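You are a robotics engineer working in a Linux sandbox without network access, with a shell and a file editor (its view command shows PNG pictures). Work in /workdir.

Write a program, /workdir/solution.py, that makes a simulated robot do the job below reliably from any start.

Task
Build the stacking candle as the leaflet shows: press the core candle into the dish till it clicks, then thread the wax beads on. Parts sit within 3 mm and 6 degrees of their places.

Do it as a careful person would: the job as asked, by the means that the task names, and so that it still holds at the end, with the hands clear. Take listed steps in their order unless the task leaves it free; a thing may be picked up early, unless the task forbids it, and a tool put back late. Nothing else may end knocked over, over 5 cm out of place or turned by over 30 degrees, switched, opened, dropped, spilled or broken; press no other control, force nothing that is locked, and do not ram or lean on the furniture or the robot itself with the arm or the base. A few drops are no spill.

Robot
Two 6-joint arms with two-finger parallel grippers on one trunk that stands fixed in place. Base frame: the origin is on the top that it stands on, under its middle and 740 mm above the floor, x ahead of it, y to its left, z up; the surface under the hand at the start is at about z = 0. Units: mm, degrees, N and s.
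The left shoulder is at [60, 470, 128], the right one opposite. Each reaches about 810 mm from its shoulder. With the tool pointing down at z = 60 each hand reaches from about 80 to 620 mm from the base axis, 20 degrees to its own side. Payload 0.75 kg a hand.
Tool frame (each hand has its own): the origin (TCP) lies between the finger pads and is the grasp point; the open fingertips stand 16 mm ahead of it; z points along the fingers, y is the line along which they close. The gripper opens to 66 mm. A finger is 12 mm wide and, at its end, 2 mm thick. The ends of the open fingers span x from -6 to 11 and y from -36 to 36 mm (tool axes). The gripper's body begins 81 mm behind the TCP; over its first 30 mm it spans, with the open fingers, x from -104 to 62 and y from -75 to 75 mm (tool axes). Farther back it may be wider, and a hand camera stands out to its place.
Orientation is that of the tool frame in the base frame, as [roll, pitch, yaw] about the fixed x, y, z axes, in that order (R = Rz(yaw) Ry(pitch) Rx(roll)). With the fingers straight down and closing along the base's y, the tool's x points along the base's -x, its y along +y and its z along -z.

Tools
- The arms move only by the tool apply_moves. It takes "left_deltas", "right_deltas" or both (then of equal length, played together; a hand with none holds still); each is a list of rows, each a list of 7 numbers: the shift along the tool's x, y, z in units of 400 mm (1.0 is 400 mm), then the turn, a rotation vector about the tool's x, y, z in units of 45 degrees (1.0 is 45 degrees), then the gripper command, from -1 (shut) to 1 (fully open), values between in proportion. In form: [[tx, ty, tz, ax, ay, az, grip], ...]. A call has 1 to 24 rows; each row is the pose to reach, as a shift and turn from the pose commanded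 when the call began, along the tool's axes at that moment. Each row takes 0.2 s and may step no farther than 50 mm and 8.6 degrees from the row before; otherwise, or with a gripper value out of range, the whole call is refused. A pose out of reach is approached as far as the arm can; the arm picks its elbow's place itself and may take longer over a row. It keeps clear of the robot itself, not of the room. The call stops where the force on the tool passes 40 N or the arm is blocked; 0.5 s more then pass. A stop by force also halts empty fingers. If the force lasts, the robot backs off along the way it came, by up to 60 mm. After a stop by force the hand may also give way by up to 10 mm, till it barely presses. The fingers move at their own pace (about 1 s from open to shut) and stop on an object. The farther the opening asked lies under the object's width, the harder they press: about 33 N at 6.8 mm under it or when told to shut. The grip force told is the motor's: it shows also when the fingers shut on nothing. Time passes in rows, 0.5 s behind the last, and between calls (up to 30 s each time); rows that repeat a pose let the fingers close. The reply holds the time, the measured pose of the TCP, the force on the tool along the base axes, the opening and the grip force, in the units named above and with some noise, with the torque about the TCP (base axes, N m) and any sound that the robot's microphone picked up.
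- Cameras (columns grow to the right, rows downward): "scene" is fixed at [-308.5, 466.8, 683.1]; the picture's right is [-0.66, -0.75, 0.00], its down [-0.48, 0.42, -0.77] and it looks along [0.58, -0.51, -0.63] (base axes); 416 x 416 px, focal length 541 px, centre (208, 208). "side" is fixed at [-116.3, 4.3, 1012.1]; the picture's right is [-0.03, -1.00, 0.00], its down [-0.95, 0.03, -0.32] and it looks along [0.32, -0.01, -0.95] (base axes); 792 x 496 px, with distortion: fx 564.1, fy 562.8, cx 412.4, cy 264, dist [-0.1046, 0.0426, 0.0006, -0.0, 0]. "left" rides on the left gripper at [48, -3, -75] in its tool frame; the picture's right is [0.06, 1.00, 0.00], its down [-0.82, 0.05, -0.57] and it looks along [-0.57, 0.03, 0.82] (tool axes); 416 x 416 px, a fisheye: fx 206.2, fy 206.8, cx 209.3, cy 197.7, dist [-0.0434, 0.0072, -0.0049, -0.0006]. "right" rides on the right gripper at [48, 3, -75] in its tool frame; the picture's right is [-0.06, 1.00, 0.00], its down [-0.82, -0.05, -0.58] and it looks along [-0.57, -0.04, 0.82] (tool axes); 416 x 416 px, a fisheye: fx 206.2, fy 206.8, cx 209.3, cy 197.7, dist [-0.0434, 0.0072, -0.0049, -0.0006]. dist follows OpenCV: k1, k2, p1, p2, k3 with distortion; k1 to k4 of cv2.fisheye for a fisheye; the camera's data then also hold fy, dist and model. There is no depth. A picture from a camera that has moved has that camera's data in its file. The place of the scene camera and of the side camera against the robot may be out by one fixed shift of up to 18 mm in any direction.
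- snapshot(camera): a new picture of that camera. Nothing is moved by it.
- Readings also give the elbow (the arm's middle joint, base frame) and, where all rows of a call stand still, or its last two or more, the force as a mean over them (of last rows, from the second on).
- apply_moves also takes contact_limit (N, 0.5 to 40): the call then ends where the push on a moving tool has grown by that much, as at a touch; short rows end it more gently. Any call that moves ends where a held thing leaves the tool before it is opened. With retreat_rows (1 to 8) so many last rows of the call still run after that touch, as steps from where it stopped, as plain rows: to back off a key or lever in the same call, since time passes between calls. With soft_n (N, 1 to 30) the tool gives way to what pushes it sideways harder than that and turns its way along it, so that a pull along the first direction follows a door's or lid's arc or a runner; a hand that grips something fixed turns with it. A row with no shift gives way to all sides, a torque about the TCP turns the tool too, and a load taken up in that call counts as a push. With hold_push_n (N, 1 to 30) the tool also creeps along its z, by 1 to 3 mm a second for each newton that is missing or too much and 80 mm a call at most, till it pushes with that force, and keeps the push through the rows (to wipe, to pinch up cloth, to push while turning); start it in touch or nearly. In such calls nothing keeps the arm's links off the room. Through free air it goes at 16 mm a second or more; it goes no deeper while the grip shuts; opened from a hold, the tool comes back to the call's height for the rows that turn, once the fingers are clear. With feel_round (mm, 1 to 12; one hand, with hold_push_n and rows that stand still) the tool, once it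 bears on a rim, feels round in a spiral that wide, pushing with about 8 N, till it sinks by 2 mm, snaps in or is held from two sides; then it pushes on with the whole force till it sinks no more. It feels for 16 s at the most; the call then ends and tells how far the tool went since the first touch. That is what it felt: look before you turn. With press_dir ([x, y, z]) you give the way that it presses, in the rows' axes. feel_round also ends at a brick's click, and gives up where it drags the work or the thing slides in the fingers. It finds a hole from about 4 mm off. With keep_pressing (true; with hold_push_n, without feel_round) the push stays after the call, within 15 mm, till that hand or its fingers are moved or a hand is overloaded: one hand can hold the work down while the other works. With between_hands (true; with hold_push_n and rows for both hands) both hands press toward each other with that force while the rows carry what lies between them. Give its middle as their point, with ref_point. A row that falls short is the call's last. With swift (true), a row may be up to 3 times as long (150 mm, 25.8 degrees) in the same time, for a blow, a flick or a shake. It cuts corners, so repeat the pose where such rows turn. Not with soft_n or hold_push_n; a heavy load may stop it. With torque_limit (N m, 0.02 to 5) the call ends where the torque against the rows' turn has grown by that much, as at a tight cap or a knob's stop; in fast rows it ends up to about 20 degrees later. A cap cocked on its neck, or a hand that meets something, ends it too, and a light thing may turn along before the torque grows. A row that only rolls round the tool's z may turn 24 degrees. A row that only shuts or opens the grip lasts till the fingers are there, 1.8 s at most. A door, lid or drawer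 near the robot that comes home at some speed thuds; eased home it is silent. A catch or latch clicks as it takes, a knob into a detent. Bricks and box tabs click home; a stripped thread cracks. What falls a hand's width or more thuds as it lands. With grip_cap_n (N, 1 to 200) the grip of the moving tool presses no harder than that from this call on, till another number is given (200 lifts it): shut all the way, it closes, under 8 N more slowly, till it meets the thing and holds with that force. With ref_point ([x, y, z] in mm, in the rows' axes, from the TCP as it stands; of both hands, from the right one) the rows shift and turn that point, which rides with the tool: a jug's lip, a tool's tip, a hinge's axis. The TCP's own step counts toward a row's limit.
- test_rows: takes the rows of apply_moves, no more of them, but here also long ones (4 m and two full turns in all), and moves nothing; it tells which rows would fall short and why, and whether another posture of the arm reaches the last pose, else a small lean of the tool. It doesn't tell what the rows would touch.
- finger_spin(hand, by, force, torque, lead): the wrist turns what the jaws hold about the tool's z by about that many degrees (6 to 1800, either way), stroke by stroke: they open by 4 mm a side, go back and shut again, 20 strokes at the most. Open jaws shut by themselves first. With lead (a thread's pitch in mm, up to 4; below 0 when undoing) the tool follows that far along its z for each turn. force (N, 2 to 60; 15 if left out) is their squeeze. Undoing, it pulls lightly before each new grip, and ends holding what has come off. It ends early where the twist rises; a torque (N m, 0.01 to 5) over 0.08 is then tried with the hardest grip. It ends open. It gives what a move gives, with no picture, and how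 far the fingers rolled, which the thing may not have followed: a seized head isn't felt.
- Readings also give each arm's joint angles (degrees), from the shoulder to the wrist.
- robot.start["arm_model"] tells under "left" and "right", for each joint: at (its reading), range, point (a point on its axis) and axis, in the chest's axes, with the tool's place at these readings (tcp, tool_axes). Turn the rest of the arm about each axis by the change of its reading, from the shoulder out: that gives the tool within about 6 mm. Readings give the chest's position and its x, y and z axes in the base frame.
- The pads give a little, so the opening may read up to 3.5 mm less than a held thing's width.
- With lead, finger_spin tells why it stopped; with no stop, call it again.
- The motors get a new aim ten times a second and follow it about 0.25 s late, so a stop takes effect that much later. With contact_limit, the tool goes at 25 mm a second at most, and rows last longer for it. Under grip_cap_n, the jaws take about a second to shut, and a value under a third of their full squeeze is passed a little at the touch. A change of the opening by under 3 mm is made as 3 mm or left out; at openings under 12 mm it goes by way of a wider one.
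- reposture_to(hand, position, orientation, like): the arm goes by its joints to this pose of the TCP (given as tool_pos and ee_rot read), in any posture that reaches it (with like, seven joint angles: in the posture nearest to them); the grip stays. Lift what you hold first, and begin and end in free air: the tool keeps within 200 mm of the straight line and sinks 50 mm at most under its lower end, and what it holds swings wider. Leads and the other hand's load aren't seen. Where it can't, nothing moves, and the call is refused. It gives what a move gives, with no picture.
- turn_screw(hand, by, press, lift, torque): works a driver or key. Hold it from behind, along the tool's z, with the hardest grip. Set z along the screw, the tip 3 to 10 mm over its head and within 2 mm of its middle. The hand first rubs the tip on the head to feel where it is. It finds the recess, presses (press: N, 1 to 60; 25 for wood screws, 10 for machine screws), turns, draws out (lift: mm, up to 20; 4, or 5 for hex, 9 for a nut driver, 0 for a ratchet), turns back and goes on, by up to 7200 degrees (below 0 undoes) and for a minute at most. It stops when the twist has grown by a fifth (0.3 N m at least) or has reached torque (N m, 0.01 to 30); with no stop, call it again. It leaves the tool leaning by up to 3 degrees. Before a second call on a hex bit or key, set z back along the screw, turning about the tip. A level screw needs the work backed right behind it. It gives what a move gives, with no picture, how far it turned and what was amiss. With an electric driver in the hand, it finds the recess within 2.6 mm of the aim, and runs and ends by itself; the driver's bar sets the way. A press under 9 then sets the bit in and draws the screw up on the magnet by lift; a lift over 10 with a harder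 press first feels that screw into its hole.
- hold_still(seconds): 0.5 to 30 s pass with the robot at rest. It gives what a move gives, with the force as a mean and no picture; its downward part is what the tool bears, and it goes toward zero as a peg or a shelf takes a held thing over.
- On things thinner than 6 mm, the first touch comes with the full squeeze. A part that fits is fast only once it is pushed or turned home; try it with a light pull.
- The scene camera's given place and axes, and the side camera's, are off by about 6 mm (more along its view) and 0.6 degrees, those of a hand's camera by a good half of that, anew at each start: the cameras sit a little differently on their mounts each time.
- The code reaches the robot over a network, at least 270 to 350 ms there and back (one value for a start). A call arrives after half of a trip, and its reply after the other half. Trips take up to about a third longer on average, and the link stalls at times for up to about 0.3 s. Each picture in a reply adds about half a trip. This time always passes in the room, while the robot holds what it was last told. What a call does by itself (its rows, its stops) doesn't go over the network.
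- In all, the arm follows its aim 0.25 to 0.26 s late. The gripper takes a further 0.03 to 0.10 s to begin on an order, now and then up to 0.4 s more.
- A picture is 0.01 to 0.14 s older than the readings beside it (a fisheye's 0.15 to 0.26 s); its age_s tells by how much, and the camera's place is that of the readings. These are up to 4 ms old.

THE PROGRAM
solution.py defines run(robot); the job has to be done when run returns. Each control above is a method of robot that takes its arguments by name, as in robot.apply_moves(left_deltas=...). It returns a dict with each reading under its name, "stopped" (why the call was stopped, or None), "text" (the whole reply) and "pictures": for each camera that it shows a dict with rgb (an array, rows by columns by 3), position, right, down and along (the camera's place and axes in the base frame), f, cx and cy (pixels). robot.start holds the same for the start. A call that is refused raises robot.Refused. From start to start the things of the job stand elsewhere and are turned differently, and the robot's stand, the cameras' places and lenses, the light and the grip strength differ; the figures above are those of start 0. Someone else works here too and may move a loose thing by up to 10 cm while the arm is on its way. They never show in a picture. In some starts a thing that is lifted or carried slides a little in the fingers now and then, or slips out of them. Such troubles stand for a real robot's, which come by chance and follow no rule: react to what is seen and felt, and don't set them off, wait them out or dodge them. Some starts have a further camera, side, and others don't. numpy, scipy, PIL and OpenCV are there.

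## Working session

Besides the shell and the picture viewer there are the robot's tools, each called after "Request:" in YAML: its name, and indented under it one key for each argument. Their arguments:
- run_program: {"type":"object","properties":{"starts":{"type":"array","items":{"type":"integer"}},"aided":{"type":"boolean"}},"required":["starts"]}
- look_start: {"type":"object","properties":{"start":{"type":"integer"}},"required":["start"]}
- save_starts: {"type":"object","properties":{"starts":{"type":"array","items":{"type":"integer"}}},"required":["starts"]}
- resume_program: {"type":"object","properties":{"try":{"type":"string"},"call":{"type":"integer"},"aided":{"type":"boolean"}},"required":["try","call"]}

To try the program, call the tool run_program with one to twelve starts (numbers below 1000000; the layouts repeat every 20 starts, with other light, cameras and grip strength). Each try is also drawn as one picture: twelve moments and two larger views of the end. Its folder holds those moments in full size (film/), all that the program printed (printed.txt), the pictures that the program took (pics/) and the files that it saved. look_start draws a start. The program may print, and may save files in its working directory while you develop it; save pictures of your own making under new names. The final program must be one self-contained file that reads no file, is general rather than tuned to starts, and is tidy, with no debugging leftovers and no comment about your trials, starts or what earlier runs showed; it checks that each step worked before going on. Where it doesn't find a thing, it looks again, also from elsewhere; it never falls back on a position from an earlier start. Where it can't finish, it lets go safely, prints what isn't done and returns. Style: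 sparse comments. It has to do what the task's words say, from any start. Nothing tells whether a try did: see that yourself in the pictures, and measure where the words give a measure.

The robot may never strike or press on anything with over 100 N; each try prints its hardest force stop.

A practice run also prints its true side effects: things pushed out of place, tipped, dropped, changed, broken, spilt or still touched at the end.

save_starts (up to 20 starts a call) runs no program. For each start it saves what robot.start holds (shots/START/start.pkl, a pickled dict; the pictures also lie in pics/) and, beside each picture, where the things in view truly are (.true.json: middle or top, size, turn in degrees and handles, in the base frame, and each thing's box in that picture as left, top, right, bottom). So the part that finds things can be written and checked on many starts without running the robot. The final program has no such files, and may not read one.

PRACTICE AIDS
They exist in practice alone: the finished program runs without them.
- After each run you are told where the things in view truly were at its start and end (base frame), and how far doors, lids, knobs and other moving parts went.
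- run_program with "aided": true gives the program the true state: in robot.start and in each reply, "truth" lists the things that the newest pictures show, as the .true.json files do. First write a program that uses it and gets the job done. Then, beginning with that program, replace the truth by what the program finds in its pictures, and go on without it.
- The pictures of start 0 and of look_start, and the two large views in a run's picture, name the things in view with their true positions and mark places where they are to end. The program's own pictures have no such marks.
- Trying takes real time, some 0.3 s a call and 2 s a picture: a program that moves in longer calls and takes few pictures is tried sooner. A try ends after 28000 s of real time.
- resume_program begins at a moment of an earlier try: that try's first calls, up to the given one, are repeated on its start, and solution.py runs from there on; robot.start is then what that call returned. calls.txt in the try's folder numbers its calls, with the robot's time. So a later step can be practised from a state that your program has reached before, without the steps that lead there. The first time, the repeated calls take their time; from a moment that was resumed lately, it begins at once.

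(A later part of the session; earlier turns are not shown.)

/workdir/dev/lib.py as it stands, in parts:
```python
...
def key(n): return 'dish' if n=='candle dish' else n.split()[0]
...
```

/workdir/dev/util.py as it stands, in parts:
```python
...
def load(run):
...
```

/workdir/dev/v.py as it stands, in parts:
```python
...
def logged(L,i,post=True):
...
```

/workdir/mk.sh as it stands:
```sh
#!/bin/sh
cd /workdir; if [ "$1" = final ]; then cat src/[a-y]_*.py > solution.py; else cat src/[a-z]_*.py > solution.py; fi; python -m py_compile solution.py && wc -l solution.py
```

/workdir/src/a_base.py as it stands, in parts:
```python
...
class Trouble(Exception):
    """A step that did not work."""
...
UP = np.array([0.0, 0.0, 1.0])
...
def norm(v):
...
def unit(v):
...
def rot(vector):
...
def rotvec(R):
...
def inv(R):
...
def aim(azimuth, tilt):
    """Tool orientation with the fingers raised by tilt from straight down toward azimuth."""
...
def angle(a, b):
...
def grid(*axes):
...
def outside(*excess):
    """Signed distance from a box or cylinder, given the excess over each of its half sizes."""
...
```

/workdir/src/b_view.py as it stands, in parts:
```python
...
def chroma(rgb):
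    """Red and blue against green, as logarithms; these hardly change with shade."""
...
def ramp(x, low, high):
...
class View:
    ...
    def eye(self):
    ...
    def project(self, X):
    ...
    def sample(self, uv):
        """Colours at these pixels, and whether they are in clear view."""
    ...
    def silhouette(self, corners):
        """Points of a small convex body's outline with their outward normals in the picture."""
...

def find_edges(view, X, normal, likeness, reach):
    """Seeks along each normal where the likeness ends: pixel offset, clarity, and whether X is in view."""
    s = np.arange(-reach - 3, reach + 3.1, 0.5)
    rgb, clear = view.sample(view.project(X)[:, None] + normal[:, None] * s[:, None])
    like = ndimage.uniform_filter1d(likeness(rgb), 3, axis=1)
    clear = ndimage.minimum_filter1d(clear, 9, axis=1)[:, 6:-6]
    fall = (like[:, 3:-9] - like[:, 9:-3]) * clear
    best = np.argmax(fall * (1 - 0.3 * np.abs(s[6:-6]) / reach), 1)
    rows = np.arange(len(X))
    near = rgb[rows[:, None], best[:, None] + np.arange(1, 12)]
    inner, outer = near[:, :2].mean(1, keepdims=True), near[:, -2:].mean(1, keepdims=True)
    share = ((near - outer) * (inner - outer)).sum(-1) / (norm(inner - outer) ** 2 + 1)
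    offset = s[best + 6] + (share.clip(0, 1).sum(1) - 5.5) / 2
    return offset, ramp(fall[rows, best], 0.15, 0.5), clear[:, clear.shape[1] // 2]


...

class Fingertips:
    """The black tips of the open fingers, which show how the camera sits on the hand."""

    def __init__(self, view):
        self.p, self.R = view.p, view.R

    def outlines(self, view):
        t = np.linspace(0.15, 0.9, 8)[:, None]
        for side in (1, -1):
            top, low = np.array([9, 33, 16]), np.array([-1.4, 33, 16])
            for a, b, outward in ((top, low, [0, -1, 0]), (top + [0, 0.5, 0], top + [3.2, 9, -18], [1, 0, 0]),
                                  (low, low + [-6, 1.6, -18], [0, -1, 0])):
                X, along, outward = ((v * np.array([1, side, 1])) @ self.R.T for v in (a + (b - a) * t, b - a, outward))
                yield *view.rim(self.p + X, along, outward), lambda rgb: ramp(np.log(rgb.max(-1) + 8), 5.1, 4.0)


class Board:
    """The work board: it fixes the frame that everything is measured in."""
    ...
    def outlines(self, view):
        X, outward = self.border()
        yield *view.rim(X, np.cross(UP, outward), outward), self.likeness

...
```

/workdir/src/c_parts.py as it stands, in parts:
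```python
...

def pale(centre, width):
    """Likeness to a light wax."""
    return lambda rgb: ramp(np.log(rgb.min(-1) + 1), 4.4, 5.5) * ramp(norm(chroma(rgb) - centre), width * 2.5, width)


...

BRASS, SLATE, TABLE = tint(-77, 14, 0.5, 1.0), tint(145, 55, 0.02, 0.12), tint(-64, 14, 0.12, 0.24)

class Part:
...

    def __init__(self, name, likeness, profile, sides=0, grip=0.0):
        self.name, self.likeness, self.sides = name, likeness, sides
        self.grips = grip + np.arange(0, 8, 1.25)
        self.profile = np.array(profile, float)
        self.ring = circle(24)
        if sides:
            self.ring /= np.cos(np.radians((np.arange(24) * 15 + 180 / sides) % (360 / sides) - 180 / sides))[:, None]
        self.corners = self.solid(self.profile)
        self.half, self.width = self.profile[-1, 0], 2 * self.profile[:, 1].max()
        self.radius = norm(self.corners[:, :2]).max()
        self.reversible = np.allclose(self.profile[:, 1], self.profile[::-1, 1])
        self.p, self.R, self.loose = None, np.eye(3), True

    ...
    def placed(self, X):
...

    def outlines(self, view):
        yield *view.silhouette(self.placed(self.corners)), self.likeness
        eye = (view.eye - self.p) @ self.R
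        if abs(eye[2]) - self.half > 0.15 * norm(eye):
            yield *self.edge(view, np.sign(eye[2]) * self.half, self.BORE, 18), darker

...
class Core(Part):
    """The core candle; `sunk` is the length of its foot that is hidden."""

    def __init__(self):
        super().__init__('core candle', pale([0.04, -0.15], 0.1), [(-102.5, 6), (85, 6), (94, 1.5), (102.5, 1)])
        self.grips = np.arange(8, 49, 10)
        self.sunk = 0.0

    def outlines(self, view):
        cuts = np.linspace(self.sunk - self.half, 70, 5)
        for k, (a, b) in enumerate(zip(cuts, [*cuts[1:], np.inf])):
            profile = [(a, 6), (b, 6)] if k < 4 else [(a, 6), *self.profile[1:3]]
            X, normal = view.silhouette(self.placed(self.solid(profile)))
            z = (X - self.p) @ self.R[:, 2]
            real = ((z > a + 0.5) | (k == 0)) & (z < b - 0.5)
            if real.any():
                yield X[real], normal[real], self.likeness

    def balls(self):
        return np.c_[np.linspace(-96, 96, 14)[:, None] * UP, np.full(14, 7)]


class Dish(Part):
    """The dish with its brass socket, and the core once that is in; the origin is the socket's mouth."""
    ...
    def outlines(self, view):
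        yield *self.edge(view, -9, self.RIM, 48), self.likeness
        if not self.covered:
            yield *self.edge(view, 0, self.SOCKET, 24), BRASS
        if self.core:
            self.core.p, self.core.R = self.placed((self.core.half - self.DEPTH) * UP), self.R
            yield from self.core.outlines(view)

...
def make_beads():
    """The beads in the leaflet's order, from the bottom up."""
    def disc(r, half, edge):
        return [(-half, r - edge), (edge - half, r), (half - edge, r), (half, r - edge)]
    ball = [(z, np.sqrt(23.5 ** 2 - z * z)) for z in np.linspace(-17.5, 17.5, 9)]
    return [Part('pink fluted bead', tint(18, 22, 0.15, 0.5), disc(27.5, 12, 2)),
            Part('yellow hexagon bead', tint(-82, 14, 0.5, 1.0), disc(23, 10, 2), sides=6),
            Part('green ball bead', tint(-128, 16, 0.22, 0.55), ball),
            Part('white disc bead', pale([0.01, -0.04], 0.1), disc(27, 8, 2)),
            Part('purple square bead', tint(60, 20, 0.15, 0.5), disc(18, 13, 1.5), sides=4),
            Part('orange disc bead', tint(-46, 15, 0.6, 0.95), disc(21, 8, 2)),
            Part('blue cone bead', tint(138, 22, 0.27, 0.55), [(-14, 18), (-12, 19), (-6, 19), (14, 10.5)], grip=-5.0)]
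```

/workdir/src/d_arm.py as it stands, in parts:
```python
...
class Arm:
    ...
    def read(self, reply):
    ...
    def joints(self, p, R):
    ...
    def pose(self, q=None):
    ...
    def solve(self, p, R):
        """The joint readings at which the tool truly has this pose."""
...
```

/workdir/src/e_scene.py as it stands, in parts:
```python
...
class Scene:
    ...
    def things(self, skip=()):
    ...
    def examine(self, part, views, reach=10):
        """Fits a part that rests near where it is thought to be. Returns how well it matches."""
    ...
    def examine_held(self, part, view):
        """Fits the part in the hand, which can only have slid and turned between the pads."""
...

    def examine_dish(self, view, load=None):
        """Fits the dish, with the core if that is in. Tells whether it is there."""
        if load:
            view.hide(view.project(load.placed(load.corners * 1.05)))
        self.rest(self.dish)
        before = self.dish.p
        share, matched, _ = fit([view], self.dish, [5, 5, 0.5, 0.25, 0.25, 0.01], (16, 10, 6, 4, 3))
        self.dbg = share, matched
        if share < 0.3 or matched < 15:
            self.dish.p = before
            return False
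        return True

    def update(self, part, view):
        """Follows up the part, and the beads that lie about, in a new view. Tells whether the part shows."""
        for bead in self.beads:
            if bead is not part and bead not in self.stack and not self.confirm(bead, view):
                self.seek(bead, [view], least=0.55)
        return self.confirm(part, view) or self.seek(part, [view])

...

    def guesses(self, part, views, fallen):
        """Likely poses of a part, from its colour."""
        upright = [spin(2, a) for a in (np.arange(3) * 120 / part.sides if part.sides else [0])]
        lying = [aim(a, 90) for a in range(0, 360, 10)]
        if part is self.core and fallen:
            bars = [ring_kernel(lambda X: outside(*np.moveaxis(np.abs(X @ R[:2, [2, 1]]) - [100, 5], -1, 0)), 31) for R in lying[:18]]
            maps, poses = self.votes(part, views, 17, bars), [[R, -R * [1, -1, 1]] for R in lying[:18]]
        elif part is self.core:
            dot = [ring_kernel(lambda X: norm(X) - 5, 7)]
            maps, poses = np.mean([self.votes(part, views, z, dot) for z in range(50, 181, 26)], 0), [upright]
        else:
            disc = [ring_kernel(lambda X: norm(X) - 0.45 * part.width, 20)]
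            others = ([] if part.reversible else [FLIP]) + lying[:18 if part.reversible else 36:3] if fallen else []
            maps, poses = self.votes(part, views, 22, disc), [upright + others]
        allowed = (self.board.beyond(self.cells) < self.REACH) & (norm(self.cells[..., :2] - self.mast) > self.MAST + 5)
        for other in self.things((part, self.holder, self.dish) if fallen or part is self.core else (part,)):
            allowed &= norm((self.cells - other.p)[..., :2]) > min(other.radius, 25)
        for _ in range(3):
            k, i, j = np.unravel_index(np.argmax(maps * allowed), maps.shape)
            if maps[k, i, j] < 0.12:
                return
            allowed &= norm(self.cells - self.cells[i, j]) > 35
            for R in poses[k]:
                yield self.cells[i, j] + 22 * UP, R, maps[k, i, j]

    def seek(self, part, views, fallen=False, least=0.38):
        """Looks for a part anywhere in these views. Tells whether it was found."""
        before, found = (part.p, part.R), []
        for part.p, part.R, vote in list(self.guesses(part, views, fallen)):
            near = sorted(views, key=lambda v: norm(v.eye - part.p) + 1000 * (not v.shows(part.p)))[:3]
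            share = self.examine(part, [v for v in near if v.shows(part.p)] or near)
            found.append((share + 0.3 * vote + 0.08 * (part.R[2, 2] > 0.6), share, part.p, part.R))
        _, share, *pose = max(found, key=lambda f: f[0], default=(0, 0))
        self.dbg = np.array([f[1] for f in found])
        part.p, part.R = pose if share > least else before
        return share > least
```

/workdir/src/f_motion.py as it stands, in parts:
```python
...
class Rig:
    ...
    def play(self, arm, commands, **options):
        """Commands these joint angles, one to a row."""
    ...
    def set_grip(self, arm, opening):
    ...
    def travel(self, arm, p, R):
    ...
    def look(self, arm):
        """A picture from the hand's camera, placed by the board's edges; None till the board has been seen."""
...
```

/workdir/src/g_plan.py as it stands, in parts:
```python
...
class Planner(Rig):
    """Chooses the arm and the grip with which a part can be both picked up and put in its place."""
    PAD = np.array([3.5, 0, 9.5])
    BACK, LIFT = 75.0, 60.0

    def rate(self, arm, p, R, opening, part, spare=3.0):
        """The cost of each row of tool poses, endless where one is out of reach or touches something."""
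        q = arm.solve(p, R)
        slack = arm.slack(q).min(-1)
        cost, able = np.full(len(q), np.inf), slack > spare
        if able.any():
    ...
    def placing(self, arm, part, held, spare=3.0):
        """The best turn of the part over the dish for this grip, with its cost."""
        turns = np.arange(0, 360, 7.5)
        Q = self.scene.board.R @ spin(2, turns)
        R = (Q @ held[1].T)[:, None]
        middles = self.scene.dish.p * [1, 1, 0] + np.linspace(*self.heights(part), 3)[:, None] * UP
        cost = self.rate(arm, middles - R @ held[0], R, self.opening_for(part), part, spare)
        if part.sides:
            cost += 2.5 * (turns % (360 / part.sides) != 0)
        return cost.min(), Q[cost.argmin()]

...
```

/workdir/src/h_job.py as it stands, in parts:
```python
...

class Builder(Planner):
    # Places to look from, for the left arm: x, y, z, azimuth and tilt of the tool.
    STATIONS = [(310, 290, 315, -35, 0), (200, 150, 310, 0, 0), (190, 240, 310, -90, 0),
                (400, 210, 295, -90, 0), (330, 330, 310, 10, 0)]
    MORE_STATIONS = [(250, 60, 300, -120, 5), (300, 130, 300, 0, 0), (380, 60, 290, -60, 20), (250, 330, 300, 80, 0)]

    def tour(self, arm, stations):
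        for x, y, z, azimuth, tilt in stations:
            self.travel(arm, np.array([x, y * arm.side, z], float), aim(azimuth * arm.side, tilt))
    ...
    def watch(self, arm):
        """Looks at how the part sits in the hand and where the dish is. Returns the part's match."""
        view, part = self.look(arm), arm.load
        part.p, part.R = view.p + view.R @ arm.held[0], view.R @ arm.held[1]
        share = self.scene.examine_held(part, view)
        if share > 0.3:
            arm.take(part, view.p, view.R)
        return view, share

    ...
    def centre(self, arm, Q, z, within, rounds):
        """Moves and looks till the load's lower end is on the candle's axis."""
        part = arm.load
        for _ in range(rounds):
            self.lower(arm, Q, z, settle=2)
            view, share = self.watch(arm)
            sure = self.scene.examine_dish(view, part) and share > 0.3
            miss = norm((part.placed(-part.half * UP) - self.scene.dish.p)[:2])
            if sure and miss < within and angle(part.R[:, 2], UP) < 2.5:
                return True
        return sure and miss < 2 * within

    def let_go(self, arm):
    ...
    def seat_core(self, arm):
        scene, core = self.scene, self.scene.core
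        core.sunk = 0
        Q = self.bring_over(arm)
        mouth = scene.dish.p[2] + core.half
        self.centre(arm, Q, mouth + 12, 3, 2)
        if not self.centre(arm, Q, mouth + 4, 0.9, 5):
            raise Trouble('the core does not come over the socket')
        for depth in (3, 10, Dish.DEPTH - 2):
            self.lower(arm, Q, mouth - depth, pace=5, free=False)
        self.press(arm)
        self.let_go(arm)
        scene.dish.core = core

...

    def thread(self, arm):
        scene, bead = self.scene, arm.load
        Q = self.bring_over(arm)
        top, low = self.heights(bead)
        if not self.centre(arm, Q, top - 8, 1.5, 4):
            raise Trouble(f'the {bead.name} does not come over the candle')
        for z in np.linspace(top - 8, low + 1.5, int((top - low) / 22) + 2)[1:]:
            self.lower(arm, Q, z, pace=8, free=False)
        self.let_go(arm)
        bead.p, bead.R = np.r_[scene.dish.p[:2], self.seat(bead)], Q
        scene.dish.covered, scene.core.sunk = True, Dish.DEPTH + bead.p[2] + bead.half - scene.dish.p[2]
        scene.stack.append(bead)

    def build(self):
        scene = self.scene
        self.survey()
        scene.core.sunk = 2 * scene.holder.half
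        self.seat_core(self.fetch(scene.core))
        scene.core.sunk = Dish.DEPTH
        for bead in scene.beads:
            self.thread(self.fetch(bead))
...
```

View /tmp/m.png

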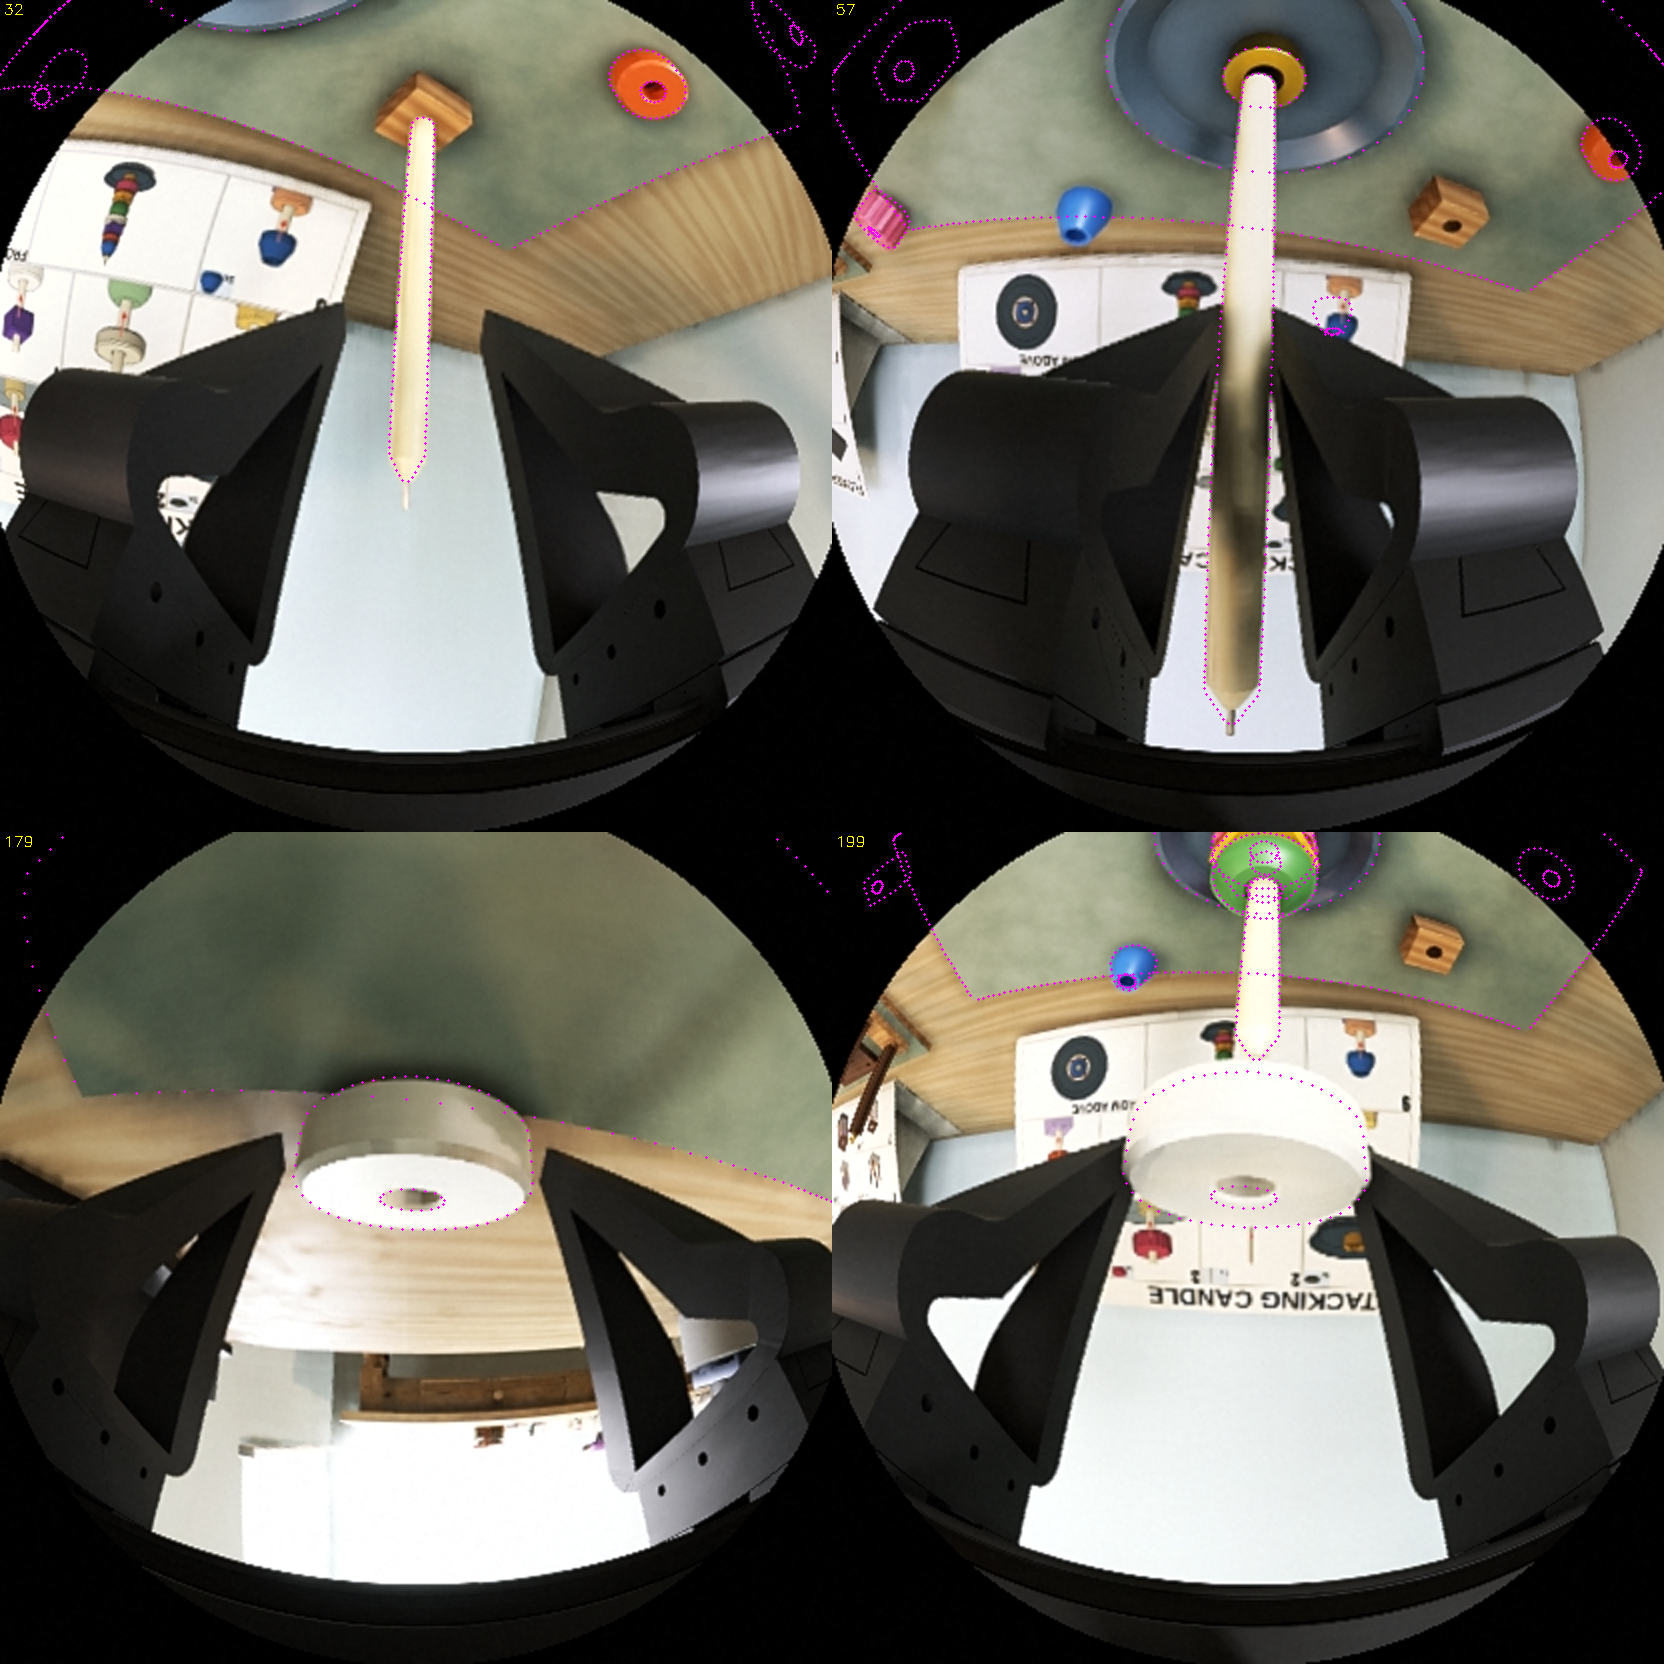

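```bash
cd /workdir; cp -r src /tmp/src_v1; python - <<'E'
s=open('/workdir/src/b_view.py').read()
a=s.index('def find_edges'); b=s.index('class Fingertips')
s=s[:a]+'''def ending(likeness):
    """The contrast of an edge at which a colour ends, from the colours inside and outside."""
    return lambda inner, outer: likeness(inner) - likeness(outer)


def darker(inner, outer):
    return 2 * np.log((outer.mean(-1) + 8) / (inner.mean(-1) + 8))


def any_step(inner, outer):
    step = norm(np.log((outer + 20) / (inner + 20)))
    return 0.75 * step / (step + 0.12)


def find_edges(view, X, normal, contrast, reach):
    """Seeks an edge along each normal: pixel offset, clarity, and whether X is in view."""
    s = np.arange(-reach - 3, reach + 3.1, 0.5)
    rgb, clear = view.sample(view.project(X)[:, None] + normal[:, None] * s[:, None])
    smooth = ndimage.uniform_filter1d(rgb, 3, axis=1)
    clear = ndimage.minimum_filter1d(clear, 9, axis=1)[:, 6:-6]
    fall = contrast(smooth[:, 3:-9], smooth[:, 9:-3]) * clear
    best = np.argmax(fall * (1 - 0.3 * np.abs(s[6:-6]) / reach), 1)
    rows = np.arange(len(X))
    near = rgb[rows[:, None], best[:, None] + np.arange(1, 12)]
    inner, outer = near[:, :2].mean(1, keepdims=True), near[:, -2:].mean(1, keepdims=True)
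    share = ((near - outer) * (inner - outer)).sum(-1) / (norm(inner - outer) ** 2 + 1)
    offset = s[best + 6] + (share.clip(0, 1).sum(1) - 5.5) / 2
    return offset, ramp(fall[rows, best], 0.15, 0.5), clear[:, clear.shape[1] // 2]


BIAS=0.12
def fit(views, thing, spread, reaches, mover=None):
    """Shifts and turns the thing, or the one view given as mover, till the outlines lie on the edges seen.

    Spread holds the doubt of the pose beforehand; a seventh unknown takes up the swelling of outlines by blur.
    Returns the share of the visible outline that is matched, the points matched and the information gained.
    """
    mover, sign = (thing, 1) if mover is None else (mover, -1)
    p0, R0 = mover.p, mover.R
    prior = np.diag(np.full(7, BIAS ** -2))
    prior[:6, :6] = np.linalg.inv(spread) if np.ndim(spread) == 2 else np.diag(np.array(spread, float) ** -2)
    for reach in reaches:
        rows = []
        for view in views:
            for X, normal, contrast in thing.outlines(view):
                steps = view.project(X[:, None] + 0.01 * np.eye(3)) - view.project(X)[:, None]
                slope = sign * 100 * (steps * normal[:, None]).sum(-1)
                rows.append((np.c_[slope, np.radians(np.cross(X - mover.p, slope)), np.ones(len(X))],
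                             *find_edges(view, X, normal, contrast, reach)))
        J, offset, clarity, visible = (np.concatenate(r) for r in zip(*rows))
        moved, step = np.r_[mover.p - p0, rotvec(mover.R @ R0.T), 0], np.zeros(7)
        for scale in np.geomspace(reach * 0.7, max(reach / 8, 0.9), 7):
            weight = clarity / (1 + ((offset - J @ step) / scale) ** 2) ** 2 / max(scale, 1.2) ** 2
            gained = J.T @ (J * weight[:, None])
            step = np.linalg.solve(gained + prior, J.T @ (weight * offset) - prior @ moved)
        mover.p, mover.R = mover.p + step[:3], rot(step[3:6]) @ mover.R
    matched = (clarity * visible / (1 + (offset - J @ step) ** 4)).sum()
    gained = gained[:6, :6] - np.outer(gained[6, :6], gained[6, :6]) / (gained + prior)[6, 6]
    return matched / max(visible.sum(), 10), matched, gained


'''+s[b:]
s=s.replace("lambda rgb: ramp(np.log(rgb.max(-1) + 8), 5.1, 4.0)","ending(self.likeness)")
s=s.replace('''        self.p, self.R = view.p, view.R

    def outlines''','''        self.p, self.R = view.p, view.R

    def likeness(self, rgb):
        return ramp(np.log(rgb.max(-1) + 8), 5.1, 4.0)

    def outlines''')
s=s.replace("outward), self.likeness","outward), ending(self.likeness)")
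open('/workdir/src/b_view.py','w').write(s)
s=open('/workdir/src/c_parts.py').read()
a=s.index('def pale'); b=s.index('BRASS, SLATE')
s=s[:a]+'''def pale(centre):
    """Likeness to a light wax in full light."""
    return lambda rgb: ramp(np.log(rgb.min(-1) + 1), 4.4, 5.5) * ramp(norm(chroma(rgb) - centre), 0.25, 0.1)


def waxy(rgb):
    """Whether a colour may be a light wax, in any light."""
    return ramp(norm(chroma(rgb) - [0.04, -0.15]), 0.5, 0.3) * ramp(rgb.max(-1), 45, 80)


'''+s[b:]
s=s.replace("pale([0.04, -0.15], 0.1)","pale([0.04, -0.15])").replace("pale([0.01, -0.04], 0.1), disc(27, 8, 2))","pale([0.01, -0.04]), disc(27, 8, 2), light=True)")
s=s.replace("sides=0, grip=0.0):","sides=0, grip=0.0, light=False):").replace("self.name, self.likeness, self.sides = name, likeness, sides","self.name, self.likeness, self.sides, self.light = name, likeness, sides, light")
s=s.replace("(102.5, 1)])","(102.5, 1)], light=True)")
s=s.replace('''    def outlines(self, view):
        yield *view.silhouette(self.placed(self.corners)), self.likeness
''','''    def contrast(self, inner, outer):
        fall = self.likeness(inner) - self.likeness(outer)
        return 0.4 * fall.clip(0) + waxy(inner) * any_step(inner, outer) if self.light else fall

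    def outlines(self, view):
        yield *view.silhouette(self.placed(self.corners)), self.contrast
''')
s=s.replace("yield X[real], normal[real], self.likeness","yield X[real], normal[real], self.contrast").replace("self.RIM, 48), self.likeness","self.RIM, 48), self.contrast").replace("24), BRASS","24), ending(BRASS)")
open('/workdir/src/c_parts.py','w').write(s)
E
cat > dev/t22.py <<'E'
"""offline check of held / pre-grasp fits on aided logs"""
from v import *
import lib
def truths(L):
    T={}; out=[]
    for n,k,r in L:
        for t in r.get('truth',[]): T[key(t['name'])]=t
        out.append(dict(T))
    return out
def cases(run):
    L=load(run); TT=truths(L); b1=Board(*TT[30]['dish']['centre'][:2],TT[30]['dish']['yaw']+90)
    for i,(n,k,r) in enumerate(L):
        if 'view' not in r or i<30: continue
        v,S,ld=logged(L,i); M=S.board.R@b1.R.T
        now={key(t['name']):t for t in r.get('truth',[])}
        part=ld or min([t for t in S.things() if t not in(S.dish,S.holder,S.dish.core) and t not in S.stack],key=lambda t:norm(t.p-v.p),default=None)
        if part is None or norm(part.p-v.p)>100 or key(part.name) not in now: continue
        t=now[key(part.name)]; yield i,v,S,part,ld is not None,S.board.p+M@(np.array(t['centre'])-b1.p),t
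if __name__=='__main__':
    rng=np.random.default_rng(0); res={}
    for run in sys.argv[1:]:
        for i,v,S,part,held,p,t in cases(run):
            R0=part.R
            for rep in range(3):
                part.p=p+v.R@(rng.normal(0,[2,.4,2])); part.R=R0
                sh=S.examine_held(part,v) if held else S.examine(part,[v],6)
                h=unit(v.R[:,2]*[1,1,0]); e=part.p-p
                res.setdefault((key(part.name),held),[]).append([e@h,e@np.cross(UP,h),e[2],min(angle(part.R[:,2],UP),angle(part.R[:,2],-UP))-min(t['tilt'],180-t['tilt']),sh])
    for k,x in res.items(): x=np.array(x); print(f'{k[0]:7s}',int(k[1]),len(x),'mean',x.mean(0),'sd',x.std(0),'minshare %.2f'%x[:,4].min(),'max %.1f'%norm(x[:,:3]).max())
E
cd dev; python t22.py 015; sed -i 's/BIAS=0.12/BIAS=0.5/' ../src/b_view.py;  python t22.py 015;  python t19.py | grep -E "core|white|start" | cut -c1-150
```

```text
core    0 12 mean [-0.5  -0.55  0.6   0.17  0.96] sd [0.38 0.12 0.11 0.09 0.01] minshare 0.94 max 1.5
core    1 18 mean [0.13 0.02 1.31 0.38 0.93] sd [0.68 0.34 1.53 0.26 0.02] minshare 0.89 max 4.0
pink    0 9 mean [ 1.43 -1.76  0.14  0.32  0.93] sd [0.09 0.03 0.16 0.32 0.01] minshare 0.92 max 2.4
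pink    1 9 mean [-0.77  0.08 -0.12  0.03  0.86] sd [0.83 0.58 0.23 0.24 0.06] minshare 0.71 max 1.7
yellow  0 15 mean [-2.64 -1.36 -0.51  0.13  0.89] sd [0.33 0.46 0.32 0.07 0.03] minshare 0.85 max 3.7
yellow  1 9 mean [-1.27 -0.19 -0.62  0.12  0.72] sd [0.22 0.53 0.64 0.66 0.09] minshare 0.65 max 2.1
green   0 9 mean [-1.8  -0.6  -0.78  0.02  0.51] sd [0.1  0.17 0.04 0.01 0.09] minshare 0.43 max 2.1
green   1 9 mean [ 1.43  0.35 -1.49  1.33  0.67] sd [0.99 0.21 0.57 1.92 0.08] minshare 0.54 max 4.2
white   0 12 mean [-0.51 -0.63  0.77 -0.88  0.82] sd [0.09 0.15 0.08 0.33 0.05] minshare 0.74 max 1.4
white   1 18 mean [-0.98 -0.08  0.52  0.08  0.46] sd [0.41 0.29 0.26 0.61 0.17] minshare 0.24 max 1.8
core    0 12 mean [-0.09 -0.55  0.57  0.17  0.96] sd [0.26 0.12 0.11 0.11 0.01] minshare 0.94 max 1.1
core    1 18 mean [1.5  0.04 0.09 0.47 0.93] sd [1.26 0.34 1.71 0.28 0.03] minshare 0.90 max 5.4
pink    0 9 mean [ 1.32 -1.74  0.21  0.33  0.93] sd [0.18 0.03 0.18 0.29 0.01] minshare 0.93 max 2.4
pink    1 9 mean [-0.67  0.08 -0.15 -0.01  0.86] sd [0.71 0.57 0.28 0.2  0.06] minshare 0.71 max 1.6
yellow  0 15 mean [-3.37 -1.37 -0.24  0.04  0.93] sd [0.58 0.46 0.25 0.02 0.02] minshare 0.89 max 4.5
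yellow  1 9 mean [-1.65 -0.19 -0.46 -0.07  0.74] sd [0.15 0.52 0.72 0.46 0.1 ] minshare 0.66 max 2.3
green   0 9 mean [-2.55 -0.57 -0.75  0.02  0.59] sd [0.37 0.14 0.04 0.01 0.14] minshare 0.47 max 3.1
green   1 9 mean [ 1.36  0.35 -1.52  1.6   0.67] sd [0.93 0.18 0.61 2.35 0.07] minshare 0.53 max 3.8
white   0 12 mean [-0.39 -0.61  0.67 -0.78  0.82] sd [0.21 0.16 0.13 0.45 0.05] minshare 0.75 max 1.5
white   1 18 mean [-0.79 -0.1   0.43 -0.05  0.46] sd [0.47 0.31 0.27 0.52 0.17] minshare 0.25 max 1.6Traceback (most recent call last):
  File "/workdir/dev/t19.py", line 12, in <module>
    t1=time.time(); S.carve(W); print(run[-8:],round(t1-t0,1),round(time.time()-t1,1),o)
                    ^^^^^^^
AttributeError: 'Scene' object has no attribute 'carve'. Did you mean: 'core'?
```

```bash
cd /workdir; python - <<'E'
import re
s=open('/workdir/src/b_view.py').read()
s=s.replace("BIAS=0.5\n","").replace("BIAS ** -2","0.25 ** -2")
open('/workdir/src/b_view.py','w').write(s)
s=open('/workdir/dev/t19.py').read()
s=s[:s.index('    t1=time.time()')]+"    print(run[-8:],o)\n"
open('/workdir/dev/t19.py','w').write(s)

s=open('/workdir/src/e_scene.py').read()
s=s.replace("self.seek(bead, [view], least=0.55)","self.seek(bead, [view], around=bead.p, least=0.55)").replace("or self.seek(part, [view])","or self.seek(part, [view], around=part.p)")
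s=s.replace("def guesses(self, part, views, fallen):","def guesses(self, part, views, fallen, around):")
s=s.replace("def seek(self, part, views, fallen=False, least=0.38):","def seek(self, part, views, fallen=False, around=None, least=0.42):").replace("self.guesses(part, views, fallen))","self.guesses(part, views, fallen, around))")
s=s.replace("""        for other in self.things((part,""","""        if around is not None:
            allowed &= norm((self.cells - around)[..., :2]) < 125
        for other in self.things((part,""")
s=s.replace("def examine_dish(self, view, load=None):","def examine_dish(self, view, load=None, lean=0.25):").replace("[5, 5, 0.5, 0.25, 0.25, 0.01]","[5, 5, 0.5, lean, lean, 0.01]")
open('/workdir/src/e_scene.py','w').write(s)

s=open('/workdir/src/g_plan.py').read()
s=s.replace("""        if part.sides:
            cost += 2.5""","""        cost += 0.8 * (R[:, 0, :, 2] @ self.scene.board.R[:, 0]).clip(0)
        if part.sides:
            cost += 2.5""")
s+='''
    def plan_push(self):
        """The arm and the steepest pose in which the fingers' ends can bear on the core's shoulder."""
        azimuth, tilt = grid(range(0, 360, 15), range(8, 33, 4)).reshape(-1, 2).T
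        R, core = aim(azimuth, tilt), self.scene.core
        p = core.placed(core.SHOULDER * UP) - R @ self.END
        cost = np.array([self.rate(arm, p[:, None] + np.outer([-20, 35], UP), R[:, None], 24, core) for arm in self.arms]) + tilt / 5
        if not np.isfinite(cost.min()):
            raise Trouble('no hand reaches the top of the core')
        a, k = np.unravel_index(cost.argmin(), cost.shape)
        return self.arms[a], R[k]
'''
s=s.replace("PAD = np.array([3.5, 0, 9.5])","PAD, END = np.array([3.5, 0, 9.5]), np.array([3.5, 0, 16])")
open('/workdir/src/g_plan.py','w').write(s)
s=open('/workdir/src/c_parts.py').read()
s=s.replace('''that is hidden."""
''','''that is hidden."""
    SHOULDER = 94.0
''')
open('/workdir/src/c_parts.py','w').write(s)

s=open('/workdir/src/h_job.py').read()
a=s.index("        self.press(arm)\n"); b=s.index("    def thread(self, arm):")
s=s[:a]+'''        clicked = self.press(arm, GENTLE)
        self.let_go(arm)
        scene.dish.core, core.sunk = core, Dish.DEPTH
        scene.examine_dish(self.look(arm), lean=1)
        if not clicked:
            self.push_home()

    def press(self, arm, most):
        """Presses down step by step, and eases off again. Tells whether it clicked."""
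        (p, R), heard, start = arm.command, len(self.sounds), arm.pose()[0]
        for depth in range(3, 60, 3):
            self.play(arm, [arm.joints(p - (depth - d) * UP, R) for d in (1.5, 0, 0)])
            clicked = 'snap' in self.sounds[heard:]
            if clicked or arm.force[2] > most or start[2] - arm.pose()[0][2] > 12:
                break
        sunk = start[2] - arm.pose()[0][2]
        self.play(arm, arm.joints(p - np.linspace(depth, sunk, 5)[:, None] * UP, R))
        return clicked

    def push_home(self):
        """Presses the core on its shoulder, with the fingers shut round the wick."""
        scene, core = self.scene, self.scene.core
        arm, R = self.plan_push()
        arm.grip = 24
        self.travel(arm, core.placed((core.SHOULDER + 35) * UP) - R @ self.END, R)
        for above in (15, 1, 1, 1):
            if not scene.examine_dish(self.look(arm), lean=1):
                raise Trouble('the core does not stand in the dish')
            p = core.placed((core.SHOULDER + above) * UP) - R @ self.END
            if not self.near(arm, p, R, 1.5, 3):
                self.reach(arm, p, R, settle=1)
        self.set_grip(arm, 0)
        clicked = self.press(arm, 34)
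        self.set_grip(arm, 24)
        self.reach(arm, p + 35 * UP, R)
        scene.examine_dish(self.look(arm), lean=1)
        return clicked

'''+s[b:]
s=s.replace("and share > 0.3\n","and share > 0.15\n").replace("if share > 0.3:\n            arm.take","if share > 0.22:\n            arm.take")
s=s.replace("        scene.core.sunk = Dish.DEPTH\n        for bead","        if GENTLE < 10: return\n        for bead").replace("class Builder(Planner):","GENTLE = 7\nclass Builder(Planner):")
open('/workdir/src/h_job.py','w').write(s)
E
cd dev; python t19.py | grep -E "core|white|start|MISS" | cut -c1-150; cd ..; ./mk.sh
```

```text
7_start0 
  core   [ 0.11 -0.82  0.56] tilt 0/0 [0.76 0.23 0.21]
  white  [ 0.23 -0.69  1.12] tilt 15/16 [0.82 0.18 0.19]
_start10 
  core   [4.83 2.84 0.46] tilt 0/0 [0.69 0.21 0.06]
  white  [-0.54  1.66  0.12] tilt 0/0 [0.74 0.22 0.18]
_start13 
  core   [-1.75  1.48  0.48] tilt 0/0 [0.6  0.2  0.22]
  white  [-1.1   1.31  0.11] tilt 0/0 [0.77 0.17 0.19]
_start19 
  core   [-0.71 -0.59  0.54] tilt 0/0 [0.72 0.28 0.21]
  white  [ 0.59  0.97 -0.4 ] tilt 15/16 [0.83 0.19 0.19]
7_start2 
  core   [-0.69  0.36  0.55] tilt 0/0 [0.73 0.15 0.15]
  white  [-0.19  0.15  1.82] tilt 16/16 [0.76 0.16 0.19]
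_start24 
  core   [1.15 0.21 0.59] tilt 0/0 [0.87 0.15 0.18]
  white  [0.64 0.21 0.05] tilt 0/0 [0.73 0.19 0.2 ]
_start38 
  core   [-1.09  0.44  0.53] tilt 0/0 [0.68 0.22 0.2 ]
  white  [-1.34  0.65  0.13] tilt 0/0 [0.79 0.18 0.21]
7_start7 
  core   [-0.2  -0.03  0.6 ] tilt 0/0 [0.79 0.08 0.24]
  white  [-0.77  0.05  0.08] tilt 0/0 [0.78 0.18 0.21]
1319 solution.py
```

Request:
run_program:
  starts: [0,21,42,63]
  aided: true

```text
start 0: the program ran to its end; ended at 197 s after 103 calls; force stops 0; side effects: none; picture: runs/016_start0/film.png
truly, at the start (base frame, mm): candle dish middle [296.0, 50.0, 26.0], turned -97.0 degrees; pink fluted bead middle [371.0, -245.0, 20.0], turned -133.0 degrees; yellow hexagon bead middle [252.0, -121.0, 21.0], turned -3.0 degrees; green ball bead middle [170.0, 33.0, 29.0], turned 17.0 degrees; white disc bead middle [162.0, 257.0, 14.0], turned -56.0 degrees; purple square bead middle [207.0, -237.0, 13.0], turned -10.0 degrees; orange disc bead middle [280.0, 248.0, 19.0], turned -170.0 degrees; blue cone bead middle [409.0, -60.0, 25.0], turned -139.0 degrees; core candle middle [381.0, 171.0, 113.0], turned -97.0 degrees; grooved post middle [408.0, -395.0, 81.0], turned -90.0 degrees; grooved post middle [348.0, -395.0, 81.0], turned -90.0 degrees; grooved post middle [288.0, -395.0, 81.0], turned -90.0 degrees; lantern roof middle [368.0, -520.0, 40.0], turned -90.0 degrees; grooved post middle [228.0, -395.0, 81.0], turned -90.0 degrees; beeswax candle middle [233.0, -480.0, 43.0], turned -90.0 degrees; candle cup middle [233.0, -570.0, 24.0], turned -90.0 degrees
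truly, at the end (base frame, mm): candle dish middle [296.0, 50.0, 26.0], turned -97.0 degrees; pink fluted bead middle [371.0, -245.0, 20.0], turned -133.0 degrees; yellow hexagon bead middle [252.0, -121.0, 21.0], turned -3.0 degrees; green ball bead middle [170.0, 33.0, 29.0], turned 17.0 degrees; white disc bead middle [162.0, 257.0, 14.0], turned -56.0 degrees; purple square bead middle [207.0, -237.0, 13.0], turned -10.0 degrees; orange disc bead middle [280.0, 248.0, 19.0], turned -170.0 degrees; blue cone bead middle [409.0, -61.0, 25.0], turned -139.0 degrees; core candle middle [307.0, 67.0, 135.0], turned 102.0 degrees; grooved post middle [288.0, -395.0, 81.0], turned -90.0 degrees; grooved post middle [348.0, -395.0, 81.0], turned -90.0 degrees; grooved post middle [228.0, -395.0, 81.0], turned -90.0 degrees; grooved post middle [408.0, -395.0, 81.0], turned -90.0 degrees; stacking candle work board middle [296.0, 50.0, 17.0], turned -97.0 degrees; beeswax candle middle [233.0, -480.0, 43.0], turned -90.0 degrees; lantern roof middle [368.0, -520.0, 40.0], turned -90.0 degrees
calls 104 cpu 7

start 21: the program ran to its end; ended at 88 s after 35 calls; force stops 0; side effects: none; picture: runs/016_start21/film.png
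truly, at the start (base frame, mm): candle dish middle [300.0, -41.0, 26.0], turned -89.0 degrees; pink fluted bead middle [382.0, -304.0, 23.0], turned 34.0 degrees; yellow hexagon bead middle [209.0, 299.0, 10.0], turned -140.0 degrees; green ball bead middle [180.0, -171.0, 29.0], turned -106.0 degrees; white disc bead middle [318.0, 263.0, 8.0], turned -179.0 degrees; purple square bead middle [299.0, -218.0, 24.0], turned 107.0 degrees; orange disc bead middle [154.0, -29.0, 17.0], turned 47.0 degrees; blue cone bead middle [299.0, 153.0, 25.0], turned -24.0 degrees; core candle middle [368.0, 90.0, 113.0], turned -89.0 degrees; stacking candle work board middle [300.0, -41.0, 17.0], turned -89.0 degrees; stacking candle leaflet middle [569.0, 56.0, 133.0], turned -92.0 degrees; grooved post middle [288.0, -395.0, 81.0], turned -90.0 degrees; grooved post middle [348.0, -395.0, 81.0], turned -90.0 degrees; grooved post middle [228.0, -395.0, 81.0], turned -90.0 degrees; grooved post middle [408.0, -395.0, 81.0], turned -90.0 degrees
truly, at the end (base frame, mm): candle dish middle [300.0, -41.0, 26.0], turned -89.0 degrees; pink fluted bead middle [382.0, -304.0, 23.0], turned 34.0 degrees; yellow hexagon bead middle [209.0, 299.0, 10.0], turned -140.0 degrees; green ball bead middle [180.0, -171.0, 29.0], turned -106.0 degrees; white disc bead middle [318.0, 263.0, 8.0], turned -179.0 degrees; purple square bead middle [299.0, -218.0, 24.0], turned 107.0 degrees; orange disc bead middle [154.0, -29.0, 17.0], turned 47.0 degrees; blue cone bead middle [299.0, 153.0, 25.0], turned -24.0 degrees; core candle middle [368.0, 90.0, 113.0], turned -89.0 degrees; grooved post middle [228.0, -395.0, 81.0], turned -90.0 degrees; grooved post middle [288.0, -395.0, 81.0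], turned -90.0 degrees; stacking candle work board middle [300.0, -41.0, 17.0], turned -89.0 degrees; grooved post middle [348.0, -395.0, 81.0], turned -90.0 degrees; beeswax candle middle [233.0, -480.0, 43.0], turned -90.0 degrees; grooved post middle [408.0, -395.0, 81.0], turned -90.0 degrees; stacking candle leaflet middle [569.0, 56.0, 133.0], turned -92.0 degrees
~~~~~~~~~~~~^^^^^^
  File "solution.py", line 1083, in come_over
    arm, held = self.plan(part)
                ~~~~~~~~~^^^^^^
  File "solution.py", line 1280, in g
    r = f(s, *a, **k)
  File "solution.py", line 1009, in plan
    raise Trouble(f'there is no way to take the {part.name} and put it in its place')
<run_path>.Trouble: there is no way to take the core candle and put it in its place

calls 36 cpu 5

start 42: the program ran to its end; ended at 184 s after 91 calls; force stops 0; side effects: none; picture: runs/016_start42/film.png
truly, at the start (base frame, mm): candle dish middle [355.0, -31.0, 26.0], turned -90.0 degrees; pink fluted bead middle [482.0, -313.0, 21.0], turned 103.0 degrees; yellow hexagon bead middle [432.0, 196.0, 21.0], turned 37.0 degrees; green ball bead middle [453.0, -141.0, 29.0], turned -71.0 degrees; white disc bead middle [197.0, 149.0, 14.0], turned -21.0 degrees; purple square bead middle [323.0, -221.0, 24.0], turned -161.0 degrees; orange disc bead middle [380.0, 292.0, 8.0], turned -56.0 degrees; blue cone bead middle [190.0, -198.0, 14.0], turned -18.0 degrees; core candle middle [425.0, 99.0, 113.0], turned -90.0 degrees; stacking candle work board middle [355.0, -31.0, 17.0], turned -90.0 degrees; stacking candle leaflet middle [630.0, -29.0, 133.0], turned -90.0 degrees; grooved post middle [278.0, -395.0, 81.0], turned -90.0 degrees; grooved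 post middle [338.0, -395.0, 81.0], turned -90.0 degrees; grooved post middle [398.0, -395.0, 81.0], turned -90.0 degrees
truly, at the end (base frame, mm): candle dish middle [354.0, -31.0, 26.0], turned -91.0 degrees; pink fluted bead middle [482.0, -313.0, 21.0], turned 103.0 degrees; yellow hexagon bead middle [432.0, 196.0, 21.0], turned 37.0 degrees; green ball bead middle [453.0, -141.0, 29.0], turned -71.0 degrees; white disc bead middle [197.0, 149.0, 14.0], turned -21.0 degrees; purple square bead middle [323.0, -221.0, 24.0], turned -161.0 degrees; orange disc bead middle [380.0, 292.0, 8.0], turned -56.0 degrees; blue cone bead middle [190.0, -198.0, 14.0], turned -18.0 degrees; core candle middle [354.0, -31.0, 126.0], turned 160.0 degrees; stacking candle work board middle [355.0, -31.0, 17.0], turned -90.0 degrees; stacking candle leaflet middle [630.0, -29.0, 133.0], turned -90.0 degrees; grooved post middle [338.0, -395.0, 81.0], turned -90.0 degrees; grooved post middle [398.0, -395.0, 81.0], turned -90.0 degrees; grooved post middle [278.0, -395.0, 81.0], turned -90.0 degrees; grooved post middle [458.0, -395.0, 81.0], turned -90.0 degrees
calls 92 cpu 6

start 63: the program ran to its end; ended at 134 s after 66 calls; force stops 0; side effects: sc core is still touched; picture: runs/016_start63/film.png
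truly, at the start (base frame, mm): candle dish middle [279.0, 30.0, 26.0], turned -86.0 degrees; pink fluted bead middle [254.0, -265.0, 18.0], turned 16.0 degrees; yellow hexagon bead middle [135.0, -47.0, 18.0], turned -62.0 degrees; green ball bead middle [254.0, 164.0, 29.0], turned -65.0 degrees; white disc bead middle [340.0, 325.0, 15.0], turned -175.0 degrees; purple square bead middle [219.0, -110.0, 24.0], turned -167.0 degrees; orange disc bead middle [140.0, 142.0, 19.0], turned -141.0 degrees; blue cone bead middle [382.0, 78.0, 25.0], turned -39.0 degrees; core candle middle [339.0, 165.0, 113.0], turned -86.0 degrees; stacking candle work board middle [279.0, 30.0, 17.0], turned -86.0 degrees; stacking candle leaflet middle [568.0, -48.0, 133.0], turned -88.0 degrees; grooved post middle [288.0, -395.0, 81.0], turned -90.0 degrees; grooved post middle [348.0, -395.0, 81.0], turned -90.0 degrees; grooved post middle [228.0, -395.0, 81.0], turned -90.0 degrees; grooved post middle [408.0, -395.0, 81.0], turned -90.0 degrees
truly, at the end (base frame, mm): candle dish middle [279.0, 30.0, 26.0], turned -86.0 degrees; pink fluted bead middle [254.0, -265.0, 18.0], turned 16.0 degrees; yellow hexagon bead middle [135.0, -47.0, 18.0], turned -62.0 degrees; green ball bead middle [254.0, 164.0, 29.0], turned -65.0 degrees; white disc bead middle [340.0, 325.0, 15.0], turned -175.0 degrees; purple square bead middle [219.0, -110.0, 24.0], turned -167.0 degrees; orange disc bead middle [140.0, 142.0, 19.0], turned -141.0 degrees; blue cone bead middle [382.0, 78.0, 25.0], turned -39.0 degrees; core candle middle [281.0, 30.0, 137.0], turned 125.0 degrees; stacking candle work board middle [279.0, 30.0, 17.0], turned -86.0 degrees; grooved post middle [408.0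, -395.0, 81.0], turned -90.0 degrees; grooved post middle [348.0, -395.0, 81.0], turned -90.0 degrees; grooved post middle [288.0, -395.0, 81.0], turned -90.0 degrees; stacking candle leaflet middle [568.0, -48.0, 133.0], turned -88.0 degrees; grooved post middle [228.0, -395.0, 81.0], turned -90.0 degrees; lantern roof middle [368.0, -520.0, 40.0], turned -90.0 degrees
^^^^^^^^^^^^
  File "solution.py", line 1247, in run
    Builder(robot).build()
    ~~~~~~~~~~~~~~~~~~~~^^
  File "solution.py", line 1238, in build
    self.seat_core(self.fetch(scene.core))
    ~~~~~~~~~~~~~~^^^^^^^^^^^^^^^^^^^^^^^^
  File "solution.py", line 1180, in seat_core
    raise Trouble('the core does not come over the socket')
<run_path>.Trouble: the core does not come over the socket

calls 67 cpu 6
```

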